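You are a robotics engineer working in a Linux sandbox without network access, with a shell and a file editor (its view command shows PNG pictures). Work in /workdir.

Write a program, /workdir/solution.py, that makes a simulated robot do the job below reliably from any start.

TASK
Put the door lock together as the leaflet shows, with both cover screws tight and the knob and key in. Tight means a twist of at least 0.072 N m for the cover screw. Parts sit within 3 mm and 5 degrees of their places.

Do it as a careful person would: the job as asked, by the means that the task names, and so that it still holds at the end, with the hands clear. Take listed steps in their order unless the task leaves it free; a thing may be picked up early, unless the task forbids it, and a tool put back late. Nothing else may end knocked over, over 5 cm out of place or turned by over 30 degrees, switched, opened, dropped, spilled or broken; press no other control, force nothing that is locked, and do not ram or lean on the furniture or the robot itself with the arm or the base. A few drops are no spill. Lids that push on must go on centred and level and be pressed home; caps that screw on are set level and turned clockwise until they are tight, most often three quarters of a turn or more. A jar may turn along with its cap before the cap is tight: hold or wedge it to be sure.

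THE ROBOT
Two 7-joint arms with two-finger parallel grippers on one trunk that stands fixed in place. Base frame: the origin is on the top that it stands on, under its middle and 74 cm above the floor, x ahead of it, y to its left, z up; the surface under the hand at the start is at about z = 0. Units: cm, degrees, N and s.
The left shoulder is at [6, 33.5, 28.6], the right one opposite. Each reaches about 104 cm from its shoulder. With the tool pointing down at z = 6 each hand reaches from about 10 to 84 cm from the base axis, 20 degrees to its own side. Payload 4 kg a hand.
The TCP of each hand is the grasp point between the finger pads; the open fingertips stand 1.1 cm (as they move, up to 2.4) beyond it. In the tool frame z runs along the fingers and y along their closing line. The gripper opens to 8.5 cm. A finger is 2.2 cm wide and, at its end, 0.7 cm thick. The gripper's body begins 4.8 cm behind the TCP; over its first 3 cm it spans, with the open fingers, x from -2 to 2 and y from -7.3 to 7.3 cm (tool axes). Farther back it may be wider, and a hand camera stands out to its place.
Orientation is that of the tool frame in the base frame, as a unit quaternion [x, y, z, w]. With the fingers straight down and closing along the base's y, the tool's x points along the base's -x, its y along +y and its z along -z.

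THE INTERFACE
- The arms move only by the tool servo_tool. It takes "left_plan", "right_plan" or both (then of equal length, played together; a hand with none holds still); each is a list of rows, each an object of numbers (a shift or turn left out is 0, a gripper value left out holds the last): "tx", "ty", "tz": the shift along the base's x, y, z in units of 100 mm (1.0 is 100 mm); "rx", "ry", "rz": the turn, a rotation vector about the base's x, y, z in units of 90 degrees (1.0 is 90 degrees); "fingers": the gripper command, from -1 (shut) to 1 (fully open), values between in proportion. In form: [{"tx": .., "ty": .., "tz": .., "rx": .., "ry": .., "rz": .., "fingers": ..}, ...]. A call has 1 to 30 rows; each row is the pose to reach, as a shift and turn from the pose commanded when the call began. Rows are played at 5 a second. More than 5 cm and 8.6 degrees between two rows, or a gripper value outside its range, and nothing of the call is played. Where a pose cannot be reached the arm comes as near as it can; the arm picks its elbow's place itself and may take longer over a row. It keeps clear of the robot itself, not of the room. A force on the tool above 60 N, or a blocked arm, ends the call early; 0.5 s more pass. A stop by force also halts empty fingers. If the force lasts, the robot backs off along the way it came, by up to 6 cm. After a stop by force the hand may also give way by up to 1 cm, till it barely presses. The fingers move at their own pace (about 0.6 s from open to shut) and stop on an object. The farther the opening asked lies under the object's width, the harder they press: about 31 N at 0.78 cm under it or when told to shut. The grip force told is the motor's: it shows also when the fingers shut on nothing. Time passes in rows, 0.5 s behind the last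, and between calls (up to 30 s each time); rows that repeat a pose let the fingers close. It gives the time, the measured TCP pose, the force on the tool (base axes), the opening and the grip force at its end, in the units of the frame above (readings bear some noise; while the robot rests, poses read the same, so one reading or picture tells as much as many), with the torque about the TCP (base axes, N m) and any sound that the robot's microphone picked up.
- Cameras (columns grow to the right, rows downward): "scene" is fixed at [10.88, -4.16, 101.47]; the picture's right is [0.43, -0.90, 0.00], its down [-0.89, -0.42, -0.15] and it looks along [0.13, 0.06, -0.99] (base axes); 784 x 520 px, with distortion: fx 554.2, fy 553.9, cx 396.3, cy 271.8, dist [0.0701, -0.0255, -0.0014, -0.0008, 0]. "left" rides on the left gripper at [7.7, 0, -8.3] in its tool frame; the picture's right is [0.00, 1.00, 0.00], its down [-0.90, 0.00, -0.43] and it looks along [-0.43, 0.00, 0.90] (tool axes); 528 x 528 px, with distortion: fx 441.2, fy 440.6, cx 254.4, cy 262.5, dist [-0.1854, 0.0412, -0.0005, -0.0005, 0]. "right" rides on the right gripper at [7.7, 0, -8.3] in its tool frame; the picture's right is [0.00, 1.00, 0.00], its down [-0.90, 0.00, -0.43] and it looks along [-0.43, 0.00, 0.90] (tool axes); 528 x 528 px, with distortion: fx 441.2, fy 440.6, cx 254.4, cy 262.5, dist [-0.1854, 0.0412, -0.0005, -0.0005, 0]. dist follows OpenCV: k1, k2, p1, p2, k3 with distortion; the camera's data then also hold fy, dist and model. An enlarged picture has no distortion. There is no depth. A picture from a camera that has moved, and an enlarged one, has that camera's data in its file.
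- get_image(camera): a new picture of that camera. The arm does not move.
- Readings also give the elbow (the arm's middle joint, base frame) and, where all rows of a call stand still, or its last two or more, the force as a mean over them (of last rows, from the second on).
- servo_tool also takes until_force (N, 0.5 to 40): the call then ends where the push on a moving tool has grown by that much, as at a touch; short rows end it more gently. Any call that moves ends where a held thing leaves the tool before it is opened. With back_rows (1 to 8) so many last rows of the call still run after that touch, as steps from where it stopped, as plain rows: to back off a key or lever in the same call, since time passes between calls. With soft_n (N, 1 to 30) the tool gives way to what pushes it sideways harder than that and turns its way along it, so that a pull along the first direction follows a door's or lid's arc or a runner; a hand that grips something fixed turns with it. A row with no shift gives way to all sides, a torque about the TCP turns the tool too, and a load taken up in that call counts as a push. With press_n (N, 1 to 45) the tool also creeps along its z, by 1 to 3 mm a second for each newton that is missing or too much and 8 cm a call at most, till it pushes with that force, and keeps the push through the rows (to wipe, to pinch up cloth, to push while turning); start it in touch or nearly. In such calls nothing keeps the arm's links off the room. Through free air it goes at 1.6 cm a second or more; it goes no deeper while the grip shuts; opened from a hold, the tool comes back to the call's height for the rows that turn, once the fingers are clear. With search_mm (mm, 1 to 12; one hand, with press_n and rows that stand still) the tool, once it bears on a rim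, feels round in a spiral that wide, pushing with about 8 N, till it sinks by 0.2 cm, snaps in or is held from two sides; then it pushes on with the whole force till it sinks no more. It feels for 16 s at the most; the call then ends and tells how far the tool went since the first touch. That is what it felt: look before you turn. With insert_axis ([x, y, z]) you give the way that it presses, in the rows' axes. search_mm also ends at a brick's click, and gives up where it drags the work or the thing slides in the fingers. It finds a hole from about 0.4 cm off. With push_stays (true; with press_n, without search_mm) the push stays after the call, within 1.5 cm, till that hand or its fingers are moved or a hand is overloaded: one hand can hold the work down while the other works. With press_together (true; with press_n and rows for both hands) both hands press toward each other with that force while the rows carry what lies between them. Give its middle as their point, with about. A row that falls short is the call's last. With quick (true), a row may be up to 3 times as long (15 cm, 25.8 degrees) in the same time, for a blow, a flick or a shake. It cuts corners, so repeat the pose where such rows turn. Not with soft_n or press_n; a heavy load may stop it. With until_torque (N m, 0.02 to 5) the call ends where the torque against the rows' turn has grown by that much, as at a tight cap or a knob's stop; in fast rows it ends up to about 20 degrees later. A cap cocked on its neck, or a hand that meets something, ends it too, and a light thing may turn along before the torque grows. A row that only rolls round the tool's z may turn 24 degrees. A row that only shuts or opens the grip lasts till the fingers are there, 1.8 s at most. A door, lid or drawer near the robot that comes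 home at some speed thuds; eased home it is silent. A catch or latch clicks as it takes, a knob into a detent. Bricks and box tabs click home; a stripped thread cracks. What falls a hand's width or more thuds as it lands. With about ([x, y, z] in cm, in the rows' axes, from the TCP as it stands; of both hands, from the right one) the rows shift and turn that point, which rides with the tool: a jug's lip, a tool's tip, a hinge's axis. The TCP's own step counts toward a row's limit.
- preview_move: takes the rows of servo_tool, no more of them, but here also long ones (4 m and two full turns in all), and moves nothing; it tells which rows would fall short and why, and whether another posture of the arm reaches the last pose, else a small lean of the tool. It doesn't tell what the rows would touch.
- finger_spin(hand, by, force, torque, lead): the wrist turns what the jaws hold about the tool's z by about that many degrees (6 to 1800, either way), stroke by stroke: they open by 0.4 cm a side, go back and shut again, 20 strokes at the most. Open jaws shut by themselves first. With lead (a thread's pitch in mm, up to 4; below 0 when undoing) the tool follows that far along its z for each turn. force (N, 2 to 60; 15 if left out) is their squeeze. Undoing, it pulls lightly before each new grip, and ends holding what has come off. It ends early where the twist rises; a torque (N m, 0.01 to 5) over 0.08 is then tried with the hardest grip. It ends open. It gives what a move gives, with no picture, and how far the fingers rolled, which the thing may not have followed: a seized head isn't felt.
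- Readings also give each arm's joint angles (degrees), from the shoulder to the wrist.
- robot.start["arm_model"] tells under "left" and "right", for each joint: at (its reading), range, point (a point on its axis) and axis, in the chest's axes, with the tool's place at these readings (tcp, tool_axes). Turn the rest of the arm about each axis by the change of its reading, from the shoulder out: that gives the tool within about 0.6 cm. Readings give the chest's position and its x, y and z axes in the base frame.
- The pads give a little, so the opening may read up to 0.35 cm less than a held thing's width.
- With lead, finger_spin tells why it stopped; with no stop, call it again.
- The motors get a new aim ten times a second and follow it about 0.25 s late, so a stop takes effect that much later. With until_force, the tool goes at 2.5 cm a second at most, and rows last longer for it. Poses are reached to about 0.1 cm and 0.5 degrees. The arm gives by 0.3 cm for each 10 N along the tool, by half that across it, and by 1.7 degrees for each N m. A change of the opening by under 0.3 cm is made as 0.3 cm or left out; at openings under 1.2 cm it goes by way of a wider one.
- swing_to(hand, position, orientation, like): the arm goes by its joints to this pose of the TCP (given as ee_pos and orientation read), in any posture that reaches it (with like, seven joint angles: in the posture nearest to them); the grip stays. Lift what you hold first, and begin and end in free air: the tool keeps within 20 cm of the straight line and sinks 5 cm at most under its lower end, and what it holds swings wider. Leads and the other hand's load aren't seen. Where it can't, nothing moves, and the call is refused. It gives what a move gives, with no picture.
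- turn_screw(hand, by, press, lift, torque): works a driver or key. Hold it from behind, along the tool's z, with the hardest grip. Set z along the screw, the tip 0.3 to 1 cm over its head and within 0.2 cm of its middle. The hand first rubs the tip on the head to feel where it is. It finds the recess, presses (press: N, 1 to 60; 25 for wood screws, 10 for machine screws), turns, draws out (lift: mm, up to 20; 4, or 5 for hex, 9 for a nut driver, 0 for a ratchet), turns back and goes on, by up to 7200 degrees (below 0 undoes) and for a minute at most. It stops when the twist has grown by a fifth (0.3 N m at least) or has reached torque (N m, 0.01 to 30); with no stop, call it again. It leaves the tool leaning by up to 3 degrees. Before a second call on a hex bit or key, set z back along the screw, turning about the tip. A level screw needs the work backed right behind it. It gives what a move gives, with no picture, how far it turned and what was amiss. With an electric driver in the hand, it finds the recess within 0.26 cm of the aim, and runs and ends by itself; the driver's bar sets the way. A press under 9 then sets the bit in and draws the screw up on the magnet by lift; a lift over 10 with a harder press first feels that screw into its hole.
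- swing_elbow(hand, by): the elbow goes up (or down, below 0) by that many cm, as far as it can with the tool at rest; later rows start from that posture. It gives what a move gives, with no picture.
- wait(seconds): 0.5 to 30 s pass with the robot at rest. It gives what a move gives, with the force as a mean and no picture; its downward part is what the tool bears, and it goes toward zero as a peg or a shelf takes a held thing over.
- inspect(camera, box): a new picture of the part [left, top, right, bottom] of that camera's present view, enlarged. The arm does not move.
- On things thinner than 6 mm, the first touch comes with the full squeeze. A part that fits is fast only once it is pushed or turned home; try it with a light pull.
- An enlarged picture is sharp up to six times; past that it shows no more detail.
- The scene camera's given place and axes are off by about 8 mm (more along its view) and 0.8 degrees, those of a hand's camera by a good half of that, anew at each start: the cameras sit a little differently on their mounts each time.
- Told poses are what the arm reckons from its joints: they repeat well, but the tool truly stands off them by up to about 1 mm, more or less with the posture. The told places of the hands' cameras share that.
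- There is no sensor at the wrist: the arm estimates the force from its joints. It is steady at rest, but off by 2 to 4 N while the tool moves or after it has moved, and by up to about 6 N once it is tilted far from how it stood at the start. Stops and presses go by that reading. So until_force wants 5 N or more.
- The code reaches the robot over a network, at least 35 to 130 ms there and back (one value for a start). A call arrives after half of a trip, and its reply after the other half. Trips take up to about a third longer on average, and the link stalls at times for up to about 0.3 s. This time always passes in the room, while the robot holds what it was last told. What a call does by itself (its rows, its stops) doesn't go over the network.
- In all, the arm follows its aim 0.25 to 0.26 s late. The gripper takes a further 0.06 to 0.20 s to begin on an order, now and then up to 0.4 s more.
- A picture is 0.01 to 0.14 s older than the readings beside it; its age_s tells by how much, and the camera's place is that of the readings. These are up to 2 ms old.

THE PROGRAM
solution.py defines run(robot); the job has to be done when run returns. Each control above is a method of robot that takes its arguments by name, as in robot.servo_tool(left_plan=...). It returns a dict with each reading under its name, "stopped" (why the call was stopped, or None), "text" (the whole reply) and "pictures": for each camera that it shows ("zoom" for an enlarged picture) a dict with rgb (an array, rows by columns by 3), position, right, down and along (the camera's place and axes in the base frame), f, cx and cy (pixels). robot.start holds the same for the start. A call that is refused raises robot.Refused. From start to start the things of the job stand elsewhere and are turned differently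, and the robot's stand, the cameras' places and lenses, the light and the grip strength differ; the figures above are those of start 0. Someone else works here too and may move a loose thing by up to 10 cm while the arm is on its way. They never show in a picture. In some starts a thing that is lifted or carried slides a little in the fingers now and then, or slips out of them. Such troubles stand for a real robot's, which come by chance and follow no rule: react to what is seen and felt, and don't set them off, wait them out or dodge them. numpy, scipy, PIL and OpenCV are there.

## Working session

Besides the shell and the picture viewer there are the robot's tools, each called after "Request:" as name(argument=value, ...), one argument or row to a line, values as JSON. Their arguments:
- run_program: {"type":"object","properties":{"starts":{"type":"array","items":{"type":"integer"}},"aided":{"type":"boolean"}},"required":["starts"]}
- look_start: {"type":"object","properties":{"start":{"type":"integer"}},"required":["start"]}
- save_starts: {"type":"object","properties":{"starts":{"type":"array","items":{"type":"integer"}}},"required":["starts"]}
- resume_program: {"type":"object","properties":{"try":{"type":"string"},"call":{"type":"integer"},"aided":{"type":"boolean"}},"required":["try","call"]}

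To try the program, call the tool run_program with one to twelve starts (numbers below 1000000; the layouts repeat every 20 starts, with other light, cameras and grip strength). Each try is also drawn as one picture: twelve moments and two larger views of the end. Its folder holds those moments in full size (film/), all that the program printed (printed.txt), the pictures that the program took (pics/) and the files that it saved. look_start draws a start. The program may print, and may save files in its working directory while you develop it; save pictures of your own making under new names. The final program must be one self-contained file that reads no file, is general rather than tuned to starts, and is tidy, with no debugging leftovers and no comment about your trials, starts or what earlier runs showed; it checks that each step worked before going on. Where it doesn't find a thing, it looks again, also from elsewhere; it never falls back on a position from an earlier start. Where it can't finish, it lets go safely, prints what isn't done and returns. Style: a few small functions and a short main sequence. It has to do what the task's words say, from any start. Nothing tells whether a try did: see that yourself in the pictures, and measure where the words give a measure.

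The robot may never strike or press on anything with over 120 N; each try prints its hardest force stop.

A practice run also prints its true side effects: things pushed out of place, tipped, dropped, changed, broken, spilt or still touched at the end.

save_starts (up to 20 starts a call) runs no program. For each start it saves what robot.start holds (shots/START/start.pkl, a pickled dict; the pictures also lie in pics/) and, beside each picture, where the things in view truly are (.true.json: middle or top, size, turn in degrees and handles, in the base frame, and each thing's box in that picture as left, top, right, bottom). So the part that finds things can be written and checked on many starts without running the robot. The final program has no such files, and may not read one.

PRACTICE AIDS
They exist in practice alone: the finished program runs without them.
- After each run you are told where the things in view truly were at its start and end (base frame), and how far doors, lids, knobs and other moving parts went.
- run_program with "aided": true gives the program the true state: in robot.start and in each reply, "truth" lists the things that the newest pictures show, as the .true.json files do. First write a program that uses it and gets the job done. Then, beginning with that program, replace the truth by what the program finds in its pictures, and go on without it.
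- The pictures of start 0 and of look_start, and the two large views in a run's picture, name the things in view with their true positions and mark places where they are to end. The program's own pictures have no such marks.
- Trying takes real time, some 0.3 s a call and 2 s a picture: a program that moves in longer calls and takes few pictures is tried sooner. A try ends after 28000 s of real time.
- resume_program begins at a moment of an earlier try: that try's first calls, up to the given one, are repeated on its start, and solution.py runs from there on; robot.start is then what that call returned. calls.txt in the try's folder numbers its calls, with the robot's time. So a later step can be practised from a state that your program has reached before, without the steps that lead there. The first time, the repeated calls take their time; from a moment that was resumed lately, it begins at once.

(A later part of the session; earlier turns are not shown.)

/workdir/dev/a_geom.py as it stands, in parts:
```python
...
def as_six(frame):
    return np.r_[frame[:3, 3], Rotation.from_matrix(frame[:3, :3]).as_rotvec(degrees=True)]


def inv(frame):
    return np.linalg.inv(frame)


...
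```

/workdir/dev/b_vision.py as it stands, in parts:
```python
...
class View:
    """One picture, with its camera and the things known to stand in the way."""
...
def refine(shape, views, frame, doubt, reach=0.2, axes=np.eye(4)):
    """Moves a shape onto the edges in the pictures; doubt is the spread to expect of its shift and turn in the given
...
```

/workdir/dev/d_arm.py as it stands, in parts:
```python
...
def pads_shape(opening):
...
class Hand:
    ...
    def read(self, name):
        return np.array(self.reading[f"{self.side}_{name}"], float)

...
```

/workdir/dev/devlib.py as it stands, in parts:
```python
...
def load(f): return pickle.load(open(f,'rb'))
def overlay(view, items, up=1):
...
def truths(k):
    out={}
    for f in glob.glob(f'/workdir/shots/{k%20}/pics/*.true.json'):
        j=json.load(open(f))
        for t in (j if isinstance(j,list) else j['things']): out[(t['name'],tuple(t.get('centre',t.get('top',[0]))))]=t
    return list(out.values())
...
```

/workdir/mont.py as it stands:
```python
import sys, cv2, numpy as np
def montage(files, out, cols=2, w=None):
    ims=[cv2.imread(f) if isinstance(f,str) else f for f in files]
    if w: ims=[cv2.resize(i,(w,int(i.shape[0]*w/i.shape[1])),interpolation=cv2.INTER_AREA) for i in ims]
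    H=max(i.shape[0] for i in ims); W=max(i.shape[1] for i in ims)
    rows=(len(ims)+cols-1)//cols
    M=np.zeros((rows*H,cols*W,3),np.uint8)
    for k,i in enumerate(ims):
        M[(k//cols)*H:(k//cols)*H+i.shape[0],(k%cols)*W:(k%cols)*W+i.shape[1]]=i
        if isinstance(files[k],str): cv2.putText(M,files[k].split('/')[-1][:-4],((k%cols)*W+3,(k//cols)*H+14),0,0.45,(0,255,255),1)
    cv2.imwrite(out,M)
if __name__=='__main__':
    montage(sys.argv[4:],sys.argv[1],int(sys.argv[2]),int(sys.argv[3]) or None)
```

```bash
cd /workdir && cat dev/c_shapes.py dev/d_arm.py
```

```text
# ---------------------------------------------------------------- the lock (z up; the bolts come out toward +y)

FLOOR, RIM, PIN_TOP, PLATE = 0.4, 2.3, 2.9, 0.25
PIVOT, CORNER_PIN, HUB, KEYHOLE = (-2.4, 0.0), (4.2, -6.2), (2.4, -2.7), (0.3, 1.8)
SCREW_HOLES = [(0.0, 4.5), (-3.0, -5.8)]


def case_shape():
    shape = Shape(0.25)
    wall = [(-5.5, -7.5), (5.5, -7.5), (5.5, 7.5), (3.38, 7.5), (3.38, 7.21), (5.21, 7.21), (5.21, -7.21),
            (-5.21, -7.21), (-5.21, 7.21), (-3.78, 7.21), (-3.78, 7.5), (-5.5, 7.5)]
    shape.loop(wall, RIM)
    shape.path(wall[3:11], FLOOR)
    for x, y in wall:
        shape.line((x, y, FLOOR), (x, y, RIM))
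    shape.prism(rectangle(-1.03, 1.43, 7.21, 7.5), FLOOR, RIM)
    for sides in [(-5.5, -5.21, -7.5, 7.5), (5.21, 5.5, -7.5, 7.5), (-5.5, 5.5, -7.5, -7.21),
                  (-5.5, -3.78, 7.21, 7.5), (3.38, 5.5, 7.21, 7.5)]:
        shape.slab(rectangle(*sides), 0, RIM)
    shape.slab(rectangle(-5.5, 5.5, -7.5, 7.5), 0, FLOOR)
    shape.ring(*HUB, 0.76, FLOOR)
    shape.ring(*KEYHOLE, 0.38, FLOOR)
    for hole in SCREW_HOLES:
        shape.post(*hole, 0.59, FLOOR, RIM, rims=[RIM])
        shape.ring(*hole, 0.265, RIM)
    for pin in (PIVOT, CORNER_PIN):
        shape.post(*pin, 0.25, FLOOR, PIN_TOP - 0.1)
        shape.ring(*pin, 0.155, PIN_TOP)
    for x in (1.42, 2.87):
        shape.prism(rectangle(x, x + 0.51, 2.95, 3.7), FLOOR, 1.65)
    return shape


def bolt_shape():
    shape = Shape(0.15)
    shape.prism(rectangle(-0.99, 0.99, -0.99, 6.3), 0, 0.3)
    shape.prism(rectangle(-1.29, 1.29, 6.3, 9.2), 0, 1.68)
    shape.ring(0, 0, 0.325, 0.3)
    shape.post(0, 3, 0.2, 0.3, 1.5, rims=[1.5])
    return shape


def lever_shape():
    shape = Shape(0.12)
    side = [(0.35, -0.9), (0.78, -0.5), (1.1, 1.4), (1.1, 3.75), (0.65, 4.2)]
    outline = side + [(-x, y) for x, y in side[::-1]]
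    shape.loop(outline, 0)
    shape.loop(outline, 0.3)
    shape.slab(outline, 0, 0.3)
    shape.ring(0, 0, 0.3, 0.3)
    shape.loop(rectangle(-0.5, 0.5, 2.4, 3.6), 0.3)
    return shape


def follower_shape():
    shape = Shape(0.08)
    shape.post(0, 0, 0.7, 0, 0.35, rims=[0])
    shape.post(0, 0, 0.9, 0.35, 2.15, rims=[0.35, 2.15])
    shape.post(0, 0, 0.7, 2.15, 2.45, rims=[2.15, 2.45])
    shape.loop(rectangle(-0.435, 0.435, -0.435, 0.435), 2.45)
    for x in (-1.16, 0.66):
        shape.prism(rectangle(x, x + 0.5, -0.94, -0.31), 0.35, 1.05)
    return shape


def latch_shape():
    shape = Shape(0.15)
    shape.prism(rectangle(-1.88, 1.88, -2.38, 2.38), 0, 0.97, solid=False)
    shape.prism(rectangle(-1.33, 1.33, -1.82, 1.82), 0, 0.97, solid=False)
    for sides in [(-1.88, -1.33, -2.38, 2.38), (1.33, 1.88, -2.38, 2.38),
                  (-1.88, 1.88, -2.38, -1.82), (-1.88, 1.88, 1.82, 2.38)]:
        shape.slab(rectangle(*sides), 0, 0.97)
    shape.tube((0, 2.38, 0.55), (0, 5.6, 0.55), 0.3)
    shape.slab(rectangle(-0.2, 0.2, 2.38, 5.7), 0.35, 0.75)
    shape.slab(rectangle(-0.5, 0.5, 5.7, 8.2), 0.05, 1.05)
    shape.prism([(-0.85, 8.2), (0.85, 8.2), (0.85, 9.53), (-0.66, 11.04), (-0.85, 11.04)], 0, 1.72)
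    return shape


def cover_shape():
    shape = Shape(0.2)
    shape.prism(rectangle(-5.5, 5.5, -7.5, 7.5), 0, PLATE)
    for hole in (*SCREW_HOLES, PIVOT, CORNER_PIN):
        shape.ring(*hole, 0.3, PLATE)
    shape.post(*HUB, 1.29, PLATE, 1.37, rims=[PLATE, 1.37])
    shape.ring(*HUB, 0.73, 1.37)
    x, y = KEYHOLE
    shape.loop([*np.roll(circle(x, y, 0.345), 9, axis=0)[:19], (x - 1.18, y + 0.21), (x - 1.18, y - 0.21)], PLATE)
    return shape


def screw_shape():
    shape = Shape(0.06)
    shape.ring(0, 0, 0.165, 0)
    shape.post(0, 0, 0.25, 0.08, 1.8)
    shape.post(0, 0, 0.455, 1.8, 2.1, rims=[1.8, 2.1])
    shape.post(0, 0, 0.36, 2.1, 2.2, rims=[2.2])
    return shape


def knob_shape():
    shape = Shape(0.12)
    shape.prism(rectangle(-0.4, 0.4, -0.4, 0.4), 0, 3.26)
    shape.post(0, 0, 1.1, 3.26, 3.6, rims=[3.26])
    shape.slab(circle(0, 0, 0.8, 10), 3.6, 4.4)
    shape.ball((0, 0, 6), (2.4, 2.4, 1.7))
    return shape


def key_shape():
    shape = Shape(0.1)
    shape.post(0, 0, 0.3, 0, 4.9, rims=[0])
    shape.post(0, 0, 0.46, 2.5, 2.8, rims=[2.5, 2.8])
    bow = [(x, 0, z) for x, z in circle(0, 6.05, 1.05)]
    for start, end in itertools.pairwise(bow + bow[:1]):
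        shape.tube(start, end, 0.21)
        shape.solid(np.r_[np.add(start, 0.18 * np.eye(3)), np.subtract(end, 0.18 * np.eye(3))])
    return shape


def driver_shape():
    """The electric driver, with the tip of its bit at the origin."""
    shape = Shape(0.2)
    corners = rectangle(-1.42, 1.42, -1.42, 1.42)
    for corner, following in itertools.pairwise(corners + corners[:1]):
        shape.tube((*corner, 11.6), (*corner, 21.32), 0.68)
        shape.tube((*corner, 21.32), (*following, 21.32), 0.68)
    waist = rectangle(-2.07, 2.07, -1.42, 1.42) + rectangle(-1.42, 1.42, -2.07, 2.07)
    shape.solid(np.r_[level(corners, 11), level(waist, 11.6), level(waist, 21.32), level(corners, 21.98)])
    shape.loop(rectangle(-0.52, 0.52, -0.125, 0.125), 22)
    shape.loop(rectangle(-0.125, 0.125, -0.52, 0.52), 22)
    shape.post(0, 0, 1.4, 8.6, 11)
    shape.slab(rectangle(-3.3, 2.2, -0.36, 0.36), 9.8, 10.6)
    shape.post(0, 0, 0.3, 0, 8.6)
    return shape


def board_shape():
    """The table and the board around the case, with its chocks, rests and holders, spare screwdriver and leaflet."""
    shape = Shape(1.5)
    blocks = [(-13.5, 18.5, -42, 42, 0), (-6.75, -5.55, -4, 4, 1), (5.55, 6.75, -4, 4, 1), (-3, 3, -8.75, -7.55, 1),
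              (-0.7, 1.1, 7.55, 8.75, 1), (11.5, 15.5, -6.5, -2.5, 3.5), (11.85, 15.06, 2.5, 5.5, 2.7),
              (9.5, 16.5, -30.25, -19.75, 7), (3.9, 6.1, -19.1, -16.9, 1.26), (3.9, 6.1, -14.6, -12.4, 1.26),
              (-11, -1, -26.5, -12.5, 1.2), (6.05, 6.75, 18.55, 19.25, 0.7), (-11.5, 0, -36.7, -33.3, 3.2),
              (0, 10.2, -35.4, -34.6, 1.6), (-40, 40, -60, 60, -1)]
    blocks += [(x - 0.6, x + 0.6, 29.9, 35.5, 0.8) for x in (-8, -1.8, 4.4)]
    for *sides, top in blocks:
        shape.slab(rectangle(*sides), -3, top)
    shape.solid(np.r_[level(rectangle(19.7, 40, -21, 21), -1), level(rectangle(38, 40, -21, 21), 26)])
    return shape


# ---------------------------------------------------------------- the arms

PIXEL_MIDDLE = 0.0
DOWN = pose(pitch=180)
FULL_OPENING = 8.5
UPPER_ARM, FOREARM, WRIST = 42.1, 31.4, 31.0
EASY_ANGLES = np.array([0, 35, 0, 80, 0, 60, 0])
EASY_SPANS = np.array([150, 50, 150, 61, 115, 52, 155])


def fingertip(opening):
    """How far the fingertips stand beyond the TCP."""
    return np.sqrt(32.5 - (opening / 2 - 0.6) ** 2) - 3.28


@functools.cache
def gripper_shape(opening):
    shape, tip = Shape(0.5), fingertip(opening)
    for side in (-1, 1):
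        inner = side * opening / 2
        shape.slab(rectangle(-1.1, 1.1, inner, inner + side * 0.7), tip - 3.75, tip)
        shape.slab(rectangle(-1.1, 1.1, inner + side * 0.7, inner + side * 1.3), tip - 3.75, tip - 0.6)
        shape.solid(np.r_[level(rectangle(-1.4, 1.4, inner, inner + side * 1.6), tip - 3.6),
                          level(rectangle(-2, 2, inner, inner + side * 3.1), tip - 5.5),
                          level(rectangle(-2, 2, side * 2, side * 7.3), -7.8)])
    shape.spacing = 1.5
    shape.slab(rectangle(-2, 2, -4.3, 4.3), -9, -4.8)
    shape.slab(rectangle(-5.2, 10, -2, 2), -11, -7.5)
    shape.slab(rectangle(0, 7.5, -4.5, 4.5), -16, -13)
    shape.slab(circle(0, 0, 4.4, 10), -WRIST, -7.8)
    return shape


def pads_shape(opening):
    shape, tip = Shape(0.1), fingertip(opening)
    for side in (-1, 1):
        inner, outer = side * opening / 2, side * (opening / 2 + 0.7)
        shape.slab(rectangle(-1.1, 1.1, inner, outer), tip - 3.75, tip)
        shape.path([(-1.1, inner), (1.1, inner), (1.1, outer)], tip)
        for x in (-1.1, 1.1):
            shape.line((x, inner, tip), (x, inner, tip - 3.7))
    return shape


def yaw_and_lean(tool):
    """An orientation as a turn about the vertical from DOWN and a lean (rotation vector) on top of that."""
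    _, _, z, w = Rotation.from_matrix((tool @ DOWN)[:3, :3]).as_quat()
    yaw = np.degrees(2 * np.arctan2(z, w))
    return yaw, as_six(pose(yaw=-yaw) @ tool @ DOWN)[3:]


class Hand:
    """One arm with its gripper and camera."""

    def __init__(self, robot, side):
        self.robot, self.side, self.reading = robot, side, robot.start
        arm = robot.start["arm_model"][side]
        self.shoulder = np.add(robot.start["chest position"], arm["point"][1])
        self.sign = 1 if side == "left" else -1
        self.lens = View(robot.start["pictures"][side])
        self.told_mount = inv(self.tool) @ self.lens.told
        self.mount = np.eye(4)

    def read(self, name):
        return np.array(self.reading[f"{self.side}_{name}"], float)

    @property
    def tool(self):
        out = shift(*self.read("ee_pos"))
        out[:3, :3] = Rotation.from_quat(self.read("orientation")).as_matrix()
        return out

    @property
    def opening(self):
        return float(self.read("grip_width"))

    @property
    def eye(self):
        """The camera's pose in the tool frame."""
        return self.told_mount @ self.mount

    def posture(self, tool):
        """The joint angles for a pose of the tool, with the elbow straight up."""
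        span = carry(tool, (0, 0, -WRIST)) - self.shoulder
        reach, sign = norm(span), self.sign
        bend = np.arccos(np.clip((reach ** 2 - UPPER_ARM ** 2 - FOREARM ** 2) / (2 * UPPER_ARM * FOREARM), -1, 1))
        lean = np.arccos(span[2] / reach) - np.arctan2(FOREARM * np.sin(bend), UPPER_ARM + FOREARM * np.cos(bend))
        lean, bend = np.degrees([lean, bend])
        wrist = pose(yaw=heading(span), pitch=lean + bend).T @ tool
        return np.array([-sign * heading(span), lean, 0, bend, sign * heading(wrist[:, 2]), tilt_of(wrist),
                         -sign * heading(wrist[2])])

    def strain(self, poses):
        """How far the joints go from their easy angles at these poses; past 1 they are close to their limits."""
        return max((np.abs(self.posture(tool) - EASY_ANGLES) / EASY_SPANS).max() for tool in poses)

    def way(self, start, end, step=3.0):
        """Poses a row apart from start to end, in an arc around the shoulder, turning the way that the wrist can."""
        ends = []
        for tool in (start, end):
            out, (yaw, lean) = tool[:3, 3] - self.shoulder, yaw_and_lean(tool)
            ends.append(np.r_[norm(out[:2]), heading(out), out[2], yaw, lean])
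        change = ends[1] - ends[0]
        change[3] = wrap(change[3])
        turns = [change[3]] if abs(change[3]) < 10 else [change[3], change[3] - 360 * np.sign(change[3])]
        ways = []
        for change[3] in turns:
            length = norm([change[0], np.radians(change[1]) * max(ends[0][0], ends[1][0]), change[2]])
            count = int(max(length / step, norm(change[3:]) / min(2.5 * step, 7.5))) + 1
            ways.append([shift(*self.shoulder) @ pose(yaw=bearing) @ pose((radius, 0, z), yaw - bearing)
                         @ motion([0, 0, 0, *lean]) @ DOWN
                         for radius, bearing, z, yaw, *lean in np.linspace(ends[0], ends[0] + change, count + 1)[1:]])
        return min(ways, key=lambda poses: self.strain(poses) + 0.001 * len(poses))

    def rows(self, poses, base, opening=None):
        rows = []
        for tool in poses:
            values = np.r_[(tool - base)[:3, 3] / 10, as_six(tool @ inv(base))[3:] / 90]
            rows.append(dict(zip(("tx", "ty", "tz", "rx", "ry", "rz"), values.tolist())))
            if opening is not None:
                rows[-1]["fingers"] = float(np.clip(2 * opening / FULL_OPENING - 1, -1, 1))
        return {f"{self.side}_plan": rows}

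    def play(self, poses, opening=None, **options):
        """Runs through the poses and tells whether nothing stopped the arm."""
        base = self.tool
        for first in range(0, len(poses), 22):
            batch = poses[first:first + 22]
            self.reading = self.robot.servo_tool(**self.rows(batch, base, opening), **options)
            if self.reading["stopped"]:
                return False
            base = batch[-1]
        return True

    def move(self, target, step=3.0, opening=None, **options):
        return self.play(self.way(self.tool, target, step), opening, **options)

    def swing(self, target):
        """Goes to a pose high above the table by the joints, which also brings the elbow upright."""
        self.reading = self.robot.swing_to(hand=self.side, position=target[:3, 3].tolist(),
                                           orientation=Rotation.from_matrix(target[:3, :3]).as_quat().tolist(),
                                           like=self.posture(target).tolist())

    def is_at(self, target):
        off = as_six(inv(target) @ self.tool)
        return norm(off[:3]) < 0.5 and norm(off[3:]) < 3

    def settle(self, target, points):
        """Comes down onto the target again and again till these points (tool frame) stand true to it.
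        The joints stick, so a small step is best made as part of a longer one."""
        for _ in range(6):
            if norm((carry(self.tool, points) - carry(target, points))[:, :2]).max() < 0.025:
                return
            self.play([raised(target, height) for height in (0.3, 0.6, 0.6, 0.4, 0.2, 0.0)])

    def lower(self, depth, force=6.0, step=0.25):
        """Goes straight down and tells whether it got there without meeting anything."""
        start = self.tool
        return self.play([raised(start, -down) for down in np.linspace(0, depth, int(depth / step) + 2)[1:]],
                         until_force=force)

    def set_opening(self, opening):
        self.play([self.tool], opening)

    def can_reach(self, poses):
        poses = poses[(len(poses) - 1) % (len(poses) // 30 + 1)::len(poses) // 30 + 1]
        return "every row is in reach" in self.robot.preview_move(**self.rows(poses, self.tool))["text"]

    def aiming_at(self, point, distance, yaw, pitch=0.0):
        """The tool's pose that has the point in the middle of the camera's view."""
        turned = pose(yaw=yaw, pitch=pitch) @ DOWN
        return shift(*(point - carry(turned @ self.eye, (0, 0, distance)))) @ turned

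    def picture(self, points=None, margin=0.0):
        """A picture from the hand's camera, enlarged around the points (base frame) if there are any."""
        if points is None:
            return self.robot.get_image(camera=self.side)["pictures"][self.side]
        in_camera = carry(inv(self.tool @ self.eye), points)
        pixels = np.clip(self.lens.project(in_camera), 0, self.lens.size)
        low, high = pixels.min(axis=0), pixels.max(axis=0)
        rim = margin * self.lens.focal[0] / max(in_camera[:, 2].mean(), 5)
        half = np.clip((high - low).max() / 2 + rim, 44, self.lens.size.min() / 2)
        middle = np.clip((low + high) / 2, half, self.lens.size - half)
        box = np.r_[middle - half, middle + half].round().astype(int).tolist()
        return self.robot.inspect(camera=self.side, box=box)["pictures"]["zoom"]
```

```bash
cd /workdir && cat dev/e_parts.py dev/f_bench.py dev/debug.py dev/devlib.py
```

```text
# ---------------------------------------------------------------- the things on the table

class Thing:
    """Something on the table, with its pose where that is known."""

    def __init__(self, name, shape):
        self.name, self.shape = name, shape
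        self.holder, self.frame = None, None

    @property
    def pose(self):
        return self.frame if self.holder is None else self.holder.tool @ self.frame

    @pose.setter
    def pose(self, frame):
        self.frame = frame if self.holder is None else inv(self.holder.tool) @ frame

    def hand_to(self, holder):
        frame, self.holder = self.pose, holder
        self.pose = frame

    @property
    def middle(self):
        return carry(self.pose, self.shape.middle)


class Part(Thing):
    """A thing to be handled. The pads go to the pinch point, where it is width wide, with their tips one of the
    depths below it; across is the gripper's yaw on it, or None if it is round. It looks the same after a turn by
    period. home is its holder (case frame), rests are the ways it may lie on a level surface."""

    def __init__(self, name, shape, pinch, width, depths, across=None, period=360, home=None, rests=(np.eye(4),)):
        super().__init__(name, shape)
        self.pinch, self.width, self.depths, self.across = pinch, width, depths, across
        self.period, self.home, self.rests = period, home, rests
        self.scoring = colour_scores if shape.radius < 1.3 else edge_scores
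        self.shading = 0.25 if shape.radius < 1.3 else 1.0

    def grip_yaws(self, frame):
        if tilt_of(frame) > 40:
            return heading(frame[:, 2]) + np.array([0, 180])
        if self.across is None:
            return np.arange(0, 360, 20)
        return heading(frame[:, 0]) + self.across + np.array([0, 180])

    def grip(self, frame, yaw, lean, depth):
        """The tool's pose on the part lying at frame, at the possible yaw nearest to the given one."""
        yaw = min(self.grip_yaws(frame), key=lambda other: abs(wrap(other - yaw)))
        if tilt_of(frame) > 40:
            base = pose(carry(frame, self.pinch), yaw)
        else:
            base = frame @ pose(self.pinch, yaw - heading(frame[:, 0]))
        sin, cos = np.sin(np.radians(abs(lean))), np.cos(np.radians(lean))
        from_corner = min(1.1, 0.6 * depth / max(sin, 0.01))
        from_tip = (depth - from_corner * sin) / cos
        return base @ pose(pitch=lean) @ DOWN @ shift(np.sign(lean) * (1.1 - from_corner), 0,
                                                      from_tip - fingertip(self.width))


def lock_parts():
    tilted = [shift(z=-0.3), pose((0, 0, -1), roll=12), pose((0, 0, 1.2), roll=-15)]
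    parts = [Part("dead bolt", bolt_shape(), (0, 8.85, 1.24), 2.58, [0.44], 90, rests=tilted),
             Part("latch", latch_shape(), (0, 3.62, 0.55), 0.6, [0.4], 90),
             Part("knob", knob_shape(), (0, 0, 6), 4.8, [1.4], period=90),
             Part("follower", follower_shape(), (0, 0, 1.7), 1.8, [0.5]),
             Part("cover", cover_shape(), (*HUB, 0.85), 2.58, [0.45], heading(HUB) + 90, home=shift(-6, -19.5, 1.2)),
             Part("key", key_shape(), (0, 0, 6.05), 0.42, [1.0], 0, home=shift(13.7, 4, 0.2)),
             Part("driver", driver_shape(), (0, 0, 18.5), 4.2, [3.0], 0, home=shift(13, -25, 0.6))]
    parts += [Part(f"lever {n}", lever_shape(), (0, 2.3, 0.15), 2.2, [0.3, 0.1], 90, home=shift(x, 31.05, 0.8))
              for n, x in enumerate((4.4, -1.8, -8), 1)]
    parts += [Part(f"screw {n}", screw_shape(), (0, 0, 1.95), 0.9, [0.4], period=0,
                   rests=[pose((0, 0, 0.19), pitch=82)]) for n in (1, 2)]
    return {part.name: part for part in parts}


# ---------------------------------------------------------------- the workbench

BOARD_TOP = 1.0
HIGH = 32.0
FAR_ENOUGH = 2.0
LOOKOUTS = [(33, 8), (33, -8), (33, 33), (33, -33), (24, 20), (24, -20), (44, 20), (44, -20), (44, 44), (44, -44)]
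CALIBRATION_VIEWS = [(-100, 30, 24), (-80, -15, 22), (0, -15, 26), (80, -15, 22), (100, 30, 21)]
ON_A_SURFACE = (0.3, 0.3, 0.3, 1, 1, 2)


class Unfinished(Exception):
    """A step of the job could not be done."""


class Thing:
    """Something on the table, with its pose once it has been found."""

    def __init__(self, name, shape):
        self.name, self.shape, self.pose = name, shape, None

    @property
    def middle(self):
        return carry(self.pose, self.shape.middle)


class Bench:
    """The two hands and what is known of the things on the table."""

    def __init__(self, robot):
        self.hands = [Hand(robot, "left"), Hand(robot, "right")]
        self.case, self.board = Thing("case", case_shape()), Thing("board", board_shape())
        self.things = [self.case, self.board]

    def clearance(self, movers, ignore=()):
        """How near the moving (shape, pose) pairs come to the things."""
        gap = FAR_ENOUGH
        for (shape, frame), thing in itertools.product(movers, self.things):
            if thing.pose is not None and thing not in ignore:
                between = inv(thing.pose) @ frame
                gap = min(gap, thing.shape.distance(carry(between, shape.skin), FAR_ENOUGH),
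                          shape.distance(carry(inv(between), thing.shape.skin), FAR_ENOUGH))
        return gap

    def route(self, hand, start, end):
        """The poses up, across and down from start to end, no higher than what stands in the way asks for."""
        gripper = gripper_shape(round(hand.opening, 1))
        for height in np.arange(min(start[2, 3], end[2, 3]), 50, 2.0):
            up, over = (raised(tool, max(0, height - tool[2, 3])) for tool in (start, end))
            across = hand.way(up, over)
            if all(self.clearance([(gripper, tool)]) > 1.2 for tool in across):
                break
        return hand.way(start, up) + [up] + across + [over] + hand.way(over, end)

    def travel(self, hand, target):
        hand.play(self.route(hand, hand.tool, target))

    def park(self, hand):
        """Takes a hand to its own side of the table."""
        rest = pose((42, 45 * hand.sign, HIGH), 135 * hand.sign) @ DOWN
        if hand.tool[2, 3] < HIGH - 8:
            self.travel(hand, rest)
        if np.abs(hand.read("joint angles") - hand.posture(rest)).max() > 20:
            self.swing(hand, rest)

    def swing(self, hand, target):
        if hand.tool[2, 3] < HIGH - 0.5:
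            hand.move(raised(hand.tool, HIGH - hand.tool[2, 3]))
        hand.swing(target)

    def make_room_for(self, hand):
        self.park(self.hands[hand is self.hands[0]])

    def overview(self, x, y):
        """A picture from high above this place, and the hand that took it."""
        hand = self.hands[y < 0]
        self.make_room_for(hand)
        self.swing(hand, hand.aiming_at(np.array([x, y, 0]), HIGH + 11, 90 * hand.sign, 25.5))
        return hand, hand.look()

    def find_case(self):
        for x, y in LOOKOUTS:
            _, view = self.overview(x, y)
            for _, guess in search(self.case.shape, view, pose((x, y, BOARD_TOP)), 22, range(0, 360, 3), 0.25, 2):
                found, share = locate(self.case.shape, view, [raised(guess, z) for z in (-0.8, 0, 0.8)], 1,
                                      [-1.5, 0, 1.5], ON_A_SURFACE)
                if share > 0.6:
                    self.case.pose = self.board.pose = pose(found[:3, 3], heading(found[:, 0]))
                    return
        raise Unfinished("the lock case was not found")

    def calibrate(self, hand):
        """Finds how the camera sits on the hand, and where the case lies, from several views of the case."""
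        self.make_room_for(hand)
        case, corners, sights = self.case, level(rectangle(-5, 5, -7, 7), 1.5), []
        for turn, pitch, distance in CALIBRATION_VIEWS:
            yaw = heading(case.middle - hand.shoulder) + 180 + hand.sign * turn
            self.travel(hand, hand.aiming_at(case.middle, distance, yaw, pitch))
            view = hand.look()
            found, share = locate(case.shape, view, [raised(case.pose, z) for z in np.linspace(-1.6, 1.6, 9)], 2.5,
                                  [-1, 0, 1], ON_A_SURFACE)
            if share > 0.6:
                sights.append((view.told, carry(inv(view.camera) @ found, corners)))
        if len(sights) < 4:
            raise Unfinished("the case was not seen well enough")

        def misfit(values):
            lying = carry(case.pose @ pose(values[6:9], values[9]), corners)
            return np.ravel([carry(told @ motion(values[:6]), seen) - lying for told, seen in sights])

        values = least_squares(misfit, np.zeros(10)).x
        hand.mount = motion(values[:6])
        case.pose = self.board.pose = case.pose @ pose(values[6:9], values[9])

import pickle, time, os
np.set_printoptions(suppress=True, linewidth=200)
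LOG = open('log.txt','a', buffering=1)
def log(*a): print(*a, file=LOG)
def dump(name, v, **more):
    pickle.dump(dict(mount=v.mount, pic=dict(rgb=v.rgb, right=v.told[:3,0], down=v.told[:3,1], along=v.told[:3,2], position=v.told[:3,3], f=v.focal[0], fy=v.focal[1], cx=v.centre[0], cy=v.centre[1], dist=v.lens), **more), open(name+'.pkl','wb'))
def _wrap(cls, name, after):
    old = getattr(cls, name)
    def new(self, *a, **k):
        r = old(self, *a, **k); after(self, r, *a, **k); return r
    setattr(cls, name, new)
def _moved(h, T, what):
    e = as_six(inv(T)@h.tool)
    log(f"{h.reading['t']:.0f}s", what, h.side[0], np.round(T[:3,3],1), 'err %.2f %.1f'%(norm(e[:3]),norm(e[3:])), h.reading['stopped'] or '', h.read('joint angles').round().astype(int), 'drift', int(np.abs(h.read('joint angles')-h.posture(h.tool)).max()))
_wrap(Bench, 'travel', lambda b, r, h, T, *a, **k: _moved(h, T, 'travel'))
_wrap(Hand, 'swing', lambda h, r, T: _moved(h, T, 'swing'))
import pickle, sys; sys.path.append("/workdir")
for f in ['a_geom','b_vision','c_shapes','dims']: exec(open(f'/workdir/dev/{f}.py').read())
def load(f): return pickle.load(open(f,'rb'))
def overlay(view, items, up=1):
    im=cv2.cvtColor(view.rgb,cv2.COLOR_RGB2BGR)
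    if up!=1: im=cv2.resize(im,None,fx=up,fy=up,interpolation=cv2.INTER_CUBIC)
    for shape,frame in items:
        p,at,n,_=view.edges(shape,frame)
        off,w=view.nearest_edges(at,n,max(1.5,0.03*view.scale(frame[:3,3])))
        ok=(w>0.2)&(np.abs(off)<max(0.04*view.scale(frame[:3,3]),1.0))
        for a,o in zip(at,ok):
            cv2.circle(im,tuple(np.round(((a+.5)*up-.5)*16).astype(int)),14,(0,200,0) if o else (255,0,255),-1,cv2.LINE_AA,4)
    return im
class Fixed(Shape):
    counts=None; rec=None
    def __init__(s,sp,h=1.0): super().__init__(sp); s.k=0; s.fast=Fixed.counts is not None
    def count(s,l):
        if Fixed.counts is None: n=super().count(l); Fixed.rec.append(n); return n
        s.k+=1; return Fixed.counts[s.k-1]
    def solid(s,c):
        if not s.fast: super().solid(c)
def fit_dims(build, d, free, groups, mounts, fit_mount, reaches, doubt=(1,1,0.05,0.05,0.05,5), vd=0.03, dd=0.2):
    """groups: list of [views(list of (view,mountkey,stopkey)), frame]"""
    d=dict(d); d0=dict(d)
    stops=sorted({s for g in groups for _,_,s in g[0]}); mk=sorted(mounts)
    nd,ng=len(free),len(groups)
    sig=np.r_[[dd]*nd, np.tile(doubt,ng), np.tile([.5,.5,.5,.5,.5,.5] if fit_mount else [1e-5]*6,len(mk)), np.tile([vd]*3+[vd*2]*3,len(stops))]
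    x=np.zeros(len(sig))
    def place(x,gi,v,m,s):
        o=nd+6*ng; a=o+6*mk.index(m); b=o+6*len(mk)+6*stops.index(s)
        return inv(v.told@mounts[m]@motion(x[a:a+6])@motion(x[b:b+6]))@groups[gi][1]@motion(x[nd+6*gi:nd+6*gi+6])
    for reach in reaches:
        d={**d0,**{k:d0[k]+x[i] for i,k in enumerate(free)}}
        Fixed.counts=None; Fixed.rec=[]; sh=build(d,Fixed); Fixed.counts=Fixed.rec
        alt=[build({**d,k:d[k]+1e-3},Fixed) for k in free]
        A=np.diag(sig**-2.0); b=-x/sig**2; res=[]
        for gi,g in enumerate(groups):
            for v,m,s in g[0]:
                P=place(x,gi,v,m,s); v.mount=inv(v.told)@groups[gi][1]@motion(x[nd+6*gi:nd+6*gi+6])@inv(P)
                pts,at,nr,keep=v.edges(sh,v.camera@P)
                if not len(pts): continue
                sc=v.scale((v.camera@P)[:3,3]); span=max(reach*sc,1.5)
                off,w=v.nearest_edges(at,nr,span)
                J=np.zeros((len(x),len(pts))); eye=inv(P)[:3,3]
                for i,a in enumerate(alt): J[i]=((v.project(carry(P,a.all_edges(eye)[0][keep]))-at)*nr).sum(1)/1e-3
                o=nd+6*ng
                for i in [*range(nd+6*gi,nd+6*gi+6),*range(o+6*mk.index(m),o+6*mk.index(m)+6),*range(o+6*len(mk)+6*stops.index(s),o+6*len(mk)+6*stops.index(s)+6)]:
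                    y=x.copy(); y[i]+=1e-3; J[i]=((v.project(carry(place(y,gi,v,m,s),pts))-at)*nr).sum(1)/1e-3
                W=w/(1+(off/(0.35*span))**2)**2/max(.5*span,1)**2
                A+=(J*W)@J.T; b+=(J*W)@off; res.append(np.median(np.abs(off[w>.3])) if (w>.3).any() else 0)
        x+=np.linalg.solve(A,b)
    sd=np.sqrt(np.diag(np.linalg.inv(A)))
    d={**d0,**{k:d0[k]+x[i] for i,k in enumerate(free)}}
    print(' '.join(f'{k}={d[k]:.3f}({sd[i]*1000:.0f})' for i,k in enumerate(free)))
    o=nd+6*ng
    for gi,g in enumerate(groups): g[1]=g[1]@motion(x[nd+6*gi:nd+6*gi+6]); print('pose',np.round(as_six(g[1]),3))
    if fit_mount:
        for i,m in enumerate(mk): mounts[m]=mounts[m]@motion(x[o+6*i:o+6*i+6]); print(m,np.round(as_six(mounts[m]),3),np.round(sd[o+6*i:o+6*i+6],3))
    for i,s in enumerate(stops): print('  ',s,np.round(x[o+6*len(mk)+6*i:][:6],3))
    print('median res',np.round(res,2))
    return d
np.set_printoptions(suppress=True,linewidth=200)
import json, glob
def truths(k):
    out={}
    for f in glob.glob(f'/workdir/shots/{k%20}/pics/*.true.json'):
        j=json.load(open(f))
        for t in (j if isinstance(j,list) else j['things']): out[(t['name'],tuple(t.get('centre',t.get('top',[0]))))]=t
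    return list(out.values())
exec(open('/workdir/dev/d_arm.py').read())
class FakeRobot:
    class Refused(Exception): pass
    def __init__(s,k): s.start=load(f'/workdir/shots/{k%20}/start.pkl')
class Emu:
    """a lookout with zooms emulated from the stitched tiles"""
    def __init__(s,run,n):
        d=load(f'{run}/s{n}.pkl'); s.d=d; s.view=View(d['pic'],d['mount']); s.case=d['case']
        T=[View(load(f'{run}/s{n}_{i}{j}.pkl')['pic'],d['mount']) for i in range(3) for j in range(3)]
        s.f=1300; N=1800; s.big=np.zeros((N,N,3),np.uint8); s.N=N
        for t in T:
            k=t.focal/s.f; M=np.array([[k[0],0,t.centre[0]-k[0]*N/2],[0,k[1],t.centre[1]-k[1]*N/2]])
            w=cv2.warpAffine(t.rgb,M,(N,N),flags=cv2.INTER_CUBIC|cv2.WARP_INVERSE_MAP,borderMode=cv2.BORDER_REPLICATE)
            m=cv2.warpAffine(np.pad(np.ones(np.array(t.rgb.shape[:2])-24,np.uint8),12),M,(N,N),flags=cv2.INTER_NEAREST|cv2.WARP_INVERSE_MAP)>0
            m&=w.max(2)>0; s.big[m]=w[m]
    def zoom(s,points,margin,screens=()):
        c=carry(inv(s.view.camera),points); p=c[:,:2]/c[:,2:]*s.f+s.N/2
        h=int(max((p.max(0)-p.min(0)).max()/2+margin*s.f/c[:,2].mean(),130)); m=np.clip((p.max(0)+p.min(0))/2,h,s.N-h).astype(int)
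        pic=dict(s.d['pic'],rgb=s.big[m[1]-h:m[1]+h,m[0]-h:m[0]+h].copy(),f=s.f,fy=s.f,cx=s.N/2-m[0]+h,cy=s.N/2-m[1]+h,dist=None)
        return View(pic,s.d['mount'],screens)
```

```bash
cd /workdir && ls runs runs/009_start29 runs/009_start29/pics | head -120; cat dev/t5.py dev/exp6.py; ls start0/pics pics
```

```text
runs:
002_start4
003_start2
004_start2
005_start2
006_start8
007_start0
007_start1
007_start12
007_start15
007_start17
007_start9
008_start12
008_start9
009_start29
009_start32

runs/009_start29:
calls.txt
film
film.png
left_p0.pkl
left_p1.pkl
log.txt
pics
printed.txt
right_p0.pkl
right_p1.pkl
s0.pkl
s0_00.pkl
s0_01.pkl
s0_02.pkl
s0_10.pkl
s0_11.pkl
s0_12.pkl
s0_20.pkl
s0_21.pkl
s0_22.pkl
s1.pkl
s1_00.pkl
s1_01.pkl
s1_02.pkl
s1_10.pkl
s1_11.pkl
s1_12.pkl
s1_20.pkl
s1_21.pkl
s1_22.pkl
s2.pkl
s2_00.pkl
s2_01.pkl
s2_02.pkl
s2_10.pkl
s2_11.pkl
s2_12.pkl
s2_20.pkl
s2_21.pkl
s2_22.pkl
s3.pkl
s3_00.pkl
s3_01.pkl
s3_02.pkl
s3_10.pkl
s3_11.pkl
s3_12.pkl
s3_20.pkl
s3_21.pkl
s3_22.pkl
solution.py

runs/009_start29/pics:
000_left.json
000_left.png
000_right.json
000_right.png
000_scene.json
000_scene.png
007_left.json
007_left.png
009_left.json
009_left.png
012_left.json
012_left.png
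014_left.json
014_left.png
017_left.json
017_left.png
019_left.json
019_left.png
022_zoom.json
022_zoom.png
024_zoom.json
024_zoom.png
033_right.json
033_right.png
035_right.json
035_right.png
038_right.json
038_right.png
040_right.json
040_right.png
043_right.json
043_right.png
045_zoom.json
045_zoom.png
047_zoom.json
047_zoom.png
053_right.json
053_right.png
054_zoom.json
054_zoom.png
055_zoom.json
055_zoom.png
056_zoom.json
056_zoom.png
057_zoom.json
057_zoom.png
058_zoom.json
058_zoom.png
059_zoom.json
exec(open('/workdir/dev/devlib.py').read())
import time
BAL=1
def blotches(shape, view, start, radius, turns, cell, count):
    middle, eye = carry(start, shape.middle), view.camera[:3, 3]
    def plane(half):
        steps = cell * np.arange(-int(half / cell), int(half / cell) + 1)
        return np.stack(np.broadcast_arrays(middle[0] + steps[:, None], middle[1] + steps, middle[2]), axis=-1)
    places, patch = plane(radius), plane(shape.radius + 0.6)
    rgb = cv2.remap(view.rgb, view.pixels(places).astype(np.float32), None, cv2.INTER_LINEAR).astype(np.float32)
    light = rgb.mean(axis=2, keepdims=True) + 15
    tint = np.dstack([rgb / light, LW * np.log(light)])
    both = np.dstack([tint, (tint ** 2).sum(axis=2)])
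    frames = [pose(middle, turn) @ shift(*-middle) @ start for turn in turns]
    scores = []
    for frame in frames:
        local = carry(inv(frame), patch.reshape(-1, 3))
        inside, close, around = (shape.hides(local, carry(inv(frame), eye), m).reshape(patch.shape[:2]) for m in (-0.03, 0.1, 0.45))
        a, b = (cv2.filter2D(both, -1, np.float32(m / m.sum())) for m in (inside, around & ~close))
        spread = sum(w*(m[..., 4] - (m[..., :4] ** 2).sum(axis=2)) for w,m in ((WI,a), (WO,b)))
        gap = ((a - b)[..., :4] ** 2).sum(axis=2)
        scores.append(gap / (gap + spread + EPS))
    scores = np.array(scores) * view.shows(view.pixels(places)); found = []; gap = round(1.0 / cell)
    for _ in range(count):
        k, i, j = np.unravel_index(scores.argmax(), scores.shape)
        found.append((scores[k, i, j], shift(*(places[i, j] - middle)) @ frames[k]))
        scores[:, max(0, i - gap):i + gap + 1, max(0, j - gap):j + gap + 1] = -1
    return found
P={'cover screw':(screw_shape(),[pose((0,0,.19),pitch=82)],.1,360,1)}
if __name__=='__main__':
 for LW,EPS,WI,WO in ((.08,.005,.5,6),(.15,.005,0,8),(.04,.005,1,8)):
  print(LW,EPS,WI,WO)
  for run in sys.argv[1:]:
    k=int(run.split('start')[1]); T=truths(k)
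    for n in range(4):
        e=Emu(run,n); v=e.view; c=v.camera[:3,3]
        for name,(sh,rests,cell,per,g) in P.items():
            tr=[np.array(x['centre']) for x in T if x['name']==name]
            vis=sum(bool(e.view.shows(e.view.pixels(x),15)) for x in tr)
            if not vis: continue
            t=time.time(); r=rests[0]
            st=shift(c[0],c[1],e.case[2,3])@shift(*-carry(r,sh.middle)[:2])@r
            f=blotches(sh,v,st,24,range(0,360,15),.13,5); tt=time.time()-t
            o=[]
            for s,F in f[:7]:
                ok=min(norm(carry(F,sh.middle)[:2]-x[:2]) for x in tr)<1.3
                p=carry(inv(e.case)@F,sh.middle)
                o.append(f"*{s:.2f}" if ok else f"{s:.2f}({p[0]:.0f},{p[1]:.0f})")
            print(k,n,name[-6:],vis,' '.join(o),round(tt,1))

def run(robot):
    b = Bench(robot)
    b.find_case(); log('case', as_six(b.case.pose).round(2))
    for h in b.hands:
        b.calibrate(h); log('mount', as_six(h.mount).round(2), 'case', as_six(b.case.pose).round(2))
        for n,w in enumerate((6.0,2.0)):
            h.set_opening(w); dump(f'{h.side}_p{n}', h.look(carry(h.tool, pads_shape(w).skin), .2), tool=h.tool, w=h.opening)
        h.set_opening(8.5)
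    for n,(x,y) in enumerate([LOOKOUTS[i] for i in (1,3,0,2)]):
        h, v = b.overview(x,y); dump(f's{n}', v, case=b.case.pose)
        for i in range(3):
            for j in range(3):
                box=[int(a) for a in (i*168,j*168,i*168+192,j*168+192)]
                dump(f's{n}_{i}{j}', View(robot.inspect(camera=h.side, box=box)['pictures']['zoom'], h.mount))
pics:

start0/pics:
000_left.json
000_left.png
000_right.json
000_right.png
000_scene.json
000_scene.png
```

View /workdir/start0/pics/000_scene.png

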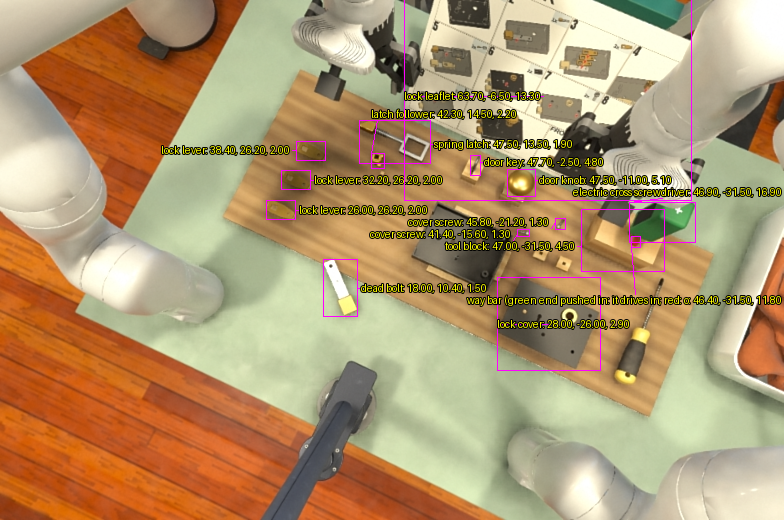

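```bash
cd /workdir && cat > dev/t6.py <<'EOF'
exec(open('/workdir/dev/devlib.py').read())
for k in range(20):
    T=truths(k)
    def g(n): return [t for t in T if t['name'].startswith(n)]
    key=g('door key')
    o=[]
    for n in ['dead bolt','spring latch','latch follower','door knob','cover screw','lock cover','door key']:
        for t in g(n):
            c=t.get('centre',t.get('top'))
            o.append(f"{n.split()[-1][:4]}({c[0]:.0f},{c[1]:.0f},{c[2]:.1f})")
    print(k,' '.join(o))
print(truths(0)[:3])
EOF
python3 dev/t6.py; cat runs/009_start29/log.txt | head -40
```

```text
0 bolt(18,10,1.5) latc(48,14,1.9) foll(42,14,2.2) knob(48,-11,5.1) scre(41,-16,1.3) scre(46,-21,1.3) cove(28,-26,2.9) key(48,-2,4.8)
1 bolt(11,7,1.3) latc(42,27,1.9) foll(39,15,2.2) knob(42,-11,5.1) scre(44,-21,1.3) scre(35,5,1.3) cove(23,-26,2.9) key(43,-2,4.8)
2 bolt(26,15,1.9) latc(48,18,1.9) foll(48,29,2.2) knob(37,14,4.8) scre(51,-12,1.3) scre(48,-12,1.3) cove(28,-21,2.9) key(48,2,4.8)
3 bolt(16,-9,0.9) latc(45,15,1.9) foll(37,17,2.2) knob(45,-15,4.8) scre(42,-20,1.3) scre(50,-18,1.3) cove(28,-26,2.9) key(48,-2,4.8)
4 bolt(14,-4,1.6) latc(41,13,1.9) foll(36,27,2.2) knob(42,-16,5.1) scre(36,-38,1.3) scre(45,-21,1.3) cove(23,-31,2.9) key(43,-8,4.8)
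5 bolt(14,-9,0.9) latc(46,13,1.9) foll(51,12,2.2) knob(49,-19,4.8) scre(49,-23,1.3) scre(39,-29,1.3) cove(28,-26,2.9) key(48,-2,4.8)
6 bolt(22,12,1.9) latc(47,14,1.9) foll(39,17,2.2) knob(46,-16,4.8) scre(48,-23,1.3) scre(52,-1,1.3) cove(28,-26,2.9) key(48,-2,4.8)
7 bolt(20,4,1.9) latc(43,12,1.9) foll(43,20,2.2) knob(47,-21,4.8) scre(46,2,1.3) scre(50,-7,1.3) cove(28,-26,2.9) key(48,-2,4.8)
8 bolt(10,1,0.9) latc(43,24,1.9) foll(30,14,2.2) knob(42,7,4.8) scre(38,-16,1.3) scre(32,-30,1.3) cove(23,-26,2.9) key(43,-2,4.8)
9 bolt(25,28,1.9) latc(46,31,1.8) foll(37,45,2.2) knob(44,-7,4.8) scre(38,3,1.3) scre(33,-18,1.3) cove(23,-16,2.9) key(43,8,4.8)
10 bolt(23,-0,1.9) latc(51,16,1.9) foll(40,29,2.2) knob(45,-27,4.8) scre(40,-32,1.3) scre(41,-37,1.3) cove(28,-31,2.9) key(48,-8,4.8)
11 bolt(23,19,1.9) latc(44,23,1.9) foll(47,36,2.2) knob(48,-6,5.1) scre(52,-11,1.3) scre(35,10,1.3) cove(28,-21,2.9) key(48,2,4.8)
12 bolt(20,9,1.9) latc(50,16,1.9) foll(50,5,2.2) knob(46,-28,4.8) scre(43,-4,1.3) cove(28,-36,2.9) key(48,-12,4.8)
13 bolt(14,12,1.3) latc(28,37,1.9) foll(29,22,2.2) knob(41,-10,4.8) scre(36,-25,1.3) scre(44,-19,1.3) cove(23,-21,2.9) key(43,2,4.8)
14 bolt(19,1,1.6) latc(48,4,1.9) foll(35,7,2.2) knob(47,-26,4.8) scre(52,-15,1.3) scre(53,-5,0.3) cove(28,-36,2.9) key(48,-12,4.8)
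15 bolt(24,14,1.9) latc(38,15,1.9) foll(33,34,2.2) knob(50,-20,4.8) scre(36,-24,1.3) scre(37,6,1.3) cove(28,-26,2.9) key(48,-2,4.8)
16 bolt(19,14,1.9) latc(35,36,1.6) foll(35,20,2.2) knob(44,-21,4.8) scre(39,0,1.3) scre(33,-33,1.3) cove(23,-26,2.9) key(43,-2,4.8)
17 bolt(26,11,1.9) latc(50,22,1.9) foll(43,12,2.2) knob(50,-21,4.8) scre(37,-38,1.3) scre(42,-20,1.3) cove(28,-31,2.9) key(48,-8,4.8)
18 bolt(22,16,1.9) latc(37,15,1.9) foll(33,20,2.2) knob(47,6,4.8) scre(44,-2,1.3) scre(42,-15,1.3) cove(28,-26,2.9) key(48,-2,4.8)
19 bolt(11,8,0.9) latc(38,18,1.9) foll(42,32,2.2) knob(40,-14,4.8) scre(47,-4,1.3) scre(32,11,1.3) cove(23,-21,2.9) key(43,2,4.8)
[{'name': 'dead bolt', 'centre': [18.0, 10.4, 1.5], 'size': [10.2, 2.6, 1.7], 'yaw': 49.0, 'tilt': 7, 'foot_top_z': [0.0, 3.0]}, {'name': 'lock lever', 'centre': [26.0, 26.2, 2.0], 'size': [5.1, 2.2, 0.3], 'yaw': -90.0, 'tilt': 0, 'foot_top_z': [1.8, 2.1]}, {'name': 'lock lever', 'centre': [32.2, 26.2, 2.0], 'size': [5.1, 2.2, 0.3], 'yaw': -90.0, 'tilt': 0, 'foot_top_z': [1.8, 2.1], 'box': [351, 2, 418, 34]}]
6s swing r [ 42. -45.  32.] err 0.05 0.2  [-18  10   1  93   0  77  64] drift 1
20s swing l [33.  11.3 32.1] err 0.07 0.3  [ 19  -2   2 111 -27  65  83] drift 1
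case [28.96  3.58  1.88  0.    0.   -0.02]
23s travel l [32.8  5.5 16.1] err 0.10 0.2  [ 21  32  -8 101 -22  66 136] drift 8
27s travel l [25.8  0.1 13.9] err 0.10 0.4  [ 87  28  24 109   3  51  66] drift 24
31s travel l [33.4 -2.2 16.9] err 0.13 0.2  [ 74  41  39  83 -21  79  20] drift 39
35s travel l [33.2  5.8 13.9] err 0.09 0.3  [ 72  36  56 109 -44  69 -22] drift 56
40s travel l [26.2  0.6 13.1] err 0.07 0.4  [ 112   44   55  105   -8   58 -105] drift 55
mount [-0.06 -0.1   0.62 -0.07 -0.12 -0.09] case [29.06  3.53  1.07  0.    0.    0.1 ]
50s travel l [42. 45. 32.] err 0.05 0.4  [ 4 10 27 94 -5 77 69] drift 27
52s swing l [42. 45. 32.] err 0.06 0.1  [-17  10   2  93   0  77  64] drift 1
58s travel r [33.2  2.  15.3] err 0.04 0.2  [ 14  44 -35  89  -4  66 116] drift 35
62s travel r [25.6  6.7 13.2] err 0.09 0.2  [67 34 -9 97 21 58 51] drift 8
66s travel r [32.9  9.7 16.2] err 0.06 0.2  [60 44  5 69 -3 82  3] drift 5
70s travel r [33.4  1.7 13.2] err 0.06 0.1  [ 55  34  20  98 -28  61 -44] drift 19
74s travel r [25.9  6.3 12.3] err 0.06 0.2  [ 108   47   46   94   -4   61 -108] drift 46
mount [-0.23  0.2  -0.38  0.25 -0.55  0.13] case [28.92  3.42  1.02  0.    0.    0.07]
90s swing r [ 33.7 -11.4  31.8] err 0.06 0.1  [ 32  -1  16 112 -27  64  84] drift 15
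94s swing r [ 33.7 -36.4  31.8] err 0.05 0.3  [-29   4   2 106 -22  84 126] drift 2
99s swing r [ 42. -45.  32.] err 0.02 0.3  [-16  10   3  93   0  77  64] drift 2
102s swing l [32.9 11.3 32.8] err 0.05 0.1  [  7  -2  -9 110 -27  66  83] drift 11
105s swing l [32.9 36.3 32.8] err 0.07 0.0  [-17   2  16 106 -22  86 127] drift 15
```

```bash
cd /workdir && cat > dev/t7.py <<'EOF'
exec(open('/workdir/dev/devlib.py').read())
from mont import montage
ims=[]
for run in ('runs/009_start29','runs/009_start32'):
  for h in ('left','right'):
    for n in (0,1):
        d=load(f'{run}/{h}_p{n}.pkl'); v=View(d['pic'],d['mount'],shading=0.5)
        sh=pads_shape(d['w'])
        F,s=refine(sh,[v],d['tool'],(.1,.1,.1,.01,.01,.01),0.2,d['tool'])
        print(run[-2:],h,round(d['w'],2),as_six(inv(d['tool'])@F).round(3)[:3],round(s,2))
        if run.endswith('29'): ims.append(overlay(v,[(sh,F)]))
montage(ims,'tmp/m.png',2,520)
EOF
python3 dev/t7.py; cat runs/009_start29/calls.txt | head -20
```

```text
29 left 6.05 [ 0.096  0.007 -0.063] 0.8
29 left 2.03 [ 0.127  0.011 -0.114] 0.67
29 right 5.99 [ 0.066  0.089 -0.113] 0.85
29 right 2.0 [ 0.094  0.091 -0.161] 0.8
32 left 6.05 [ 0.124  0.011 -0.018] 0.62
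32 left 2.05 [0.054 0.014 0.019] 0.71
32 right 6.02 [0.101 0.058 0.051] 0.86
32 right 1.98 [ 0.009  0.06  -0.151] 0.75
1 1.0 s servo_tool
2 5.6 s swing_to
3 6.6 s servo_tool
4 19.6 s swing_to
5 19.6 s get_image
6 23.4 s servo_tool
7 23.4 s get_image
8 26.7 s servo_tool
9 26.8 s get_image
10 30.9 s servo_tool
11 31.0 s get_image
12 35.1 s servo_tool
13 35.2 s get_image
14 39.9 s servo_tool
15 40.0 s get_image
16 41.7 s servo_tool
17 41.8 s inspect
18 42.9 s servo_tool
19 43.0 s inspect
20 44.4 s servo_tool
```

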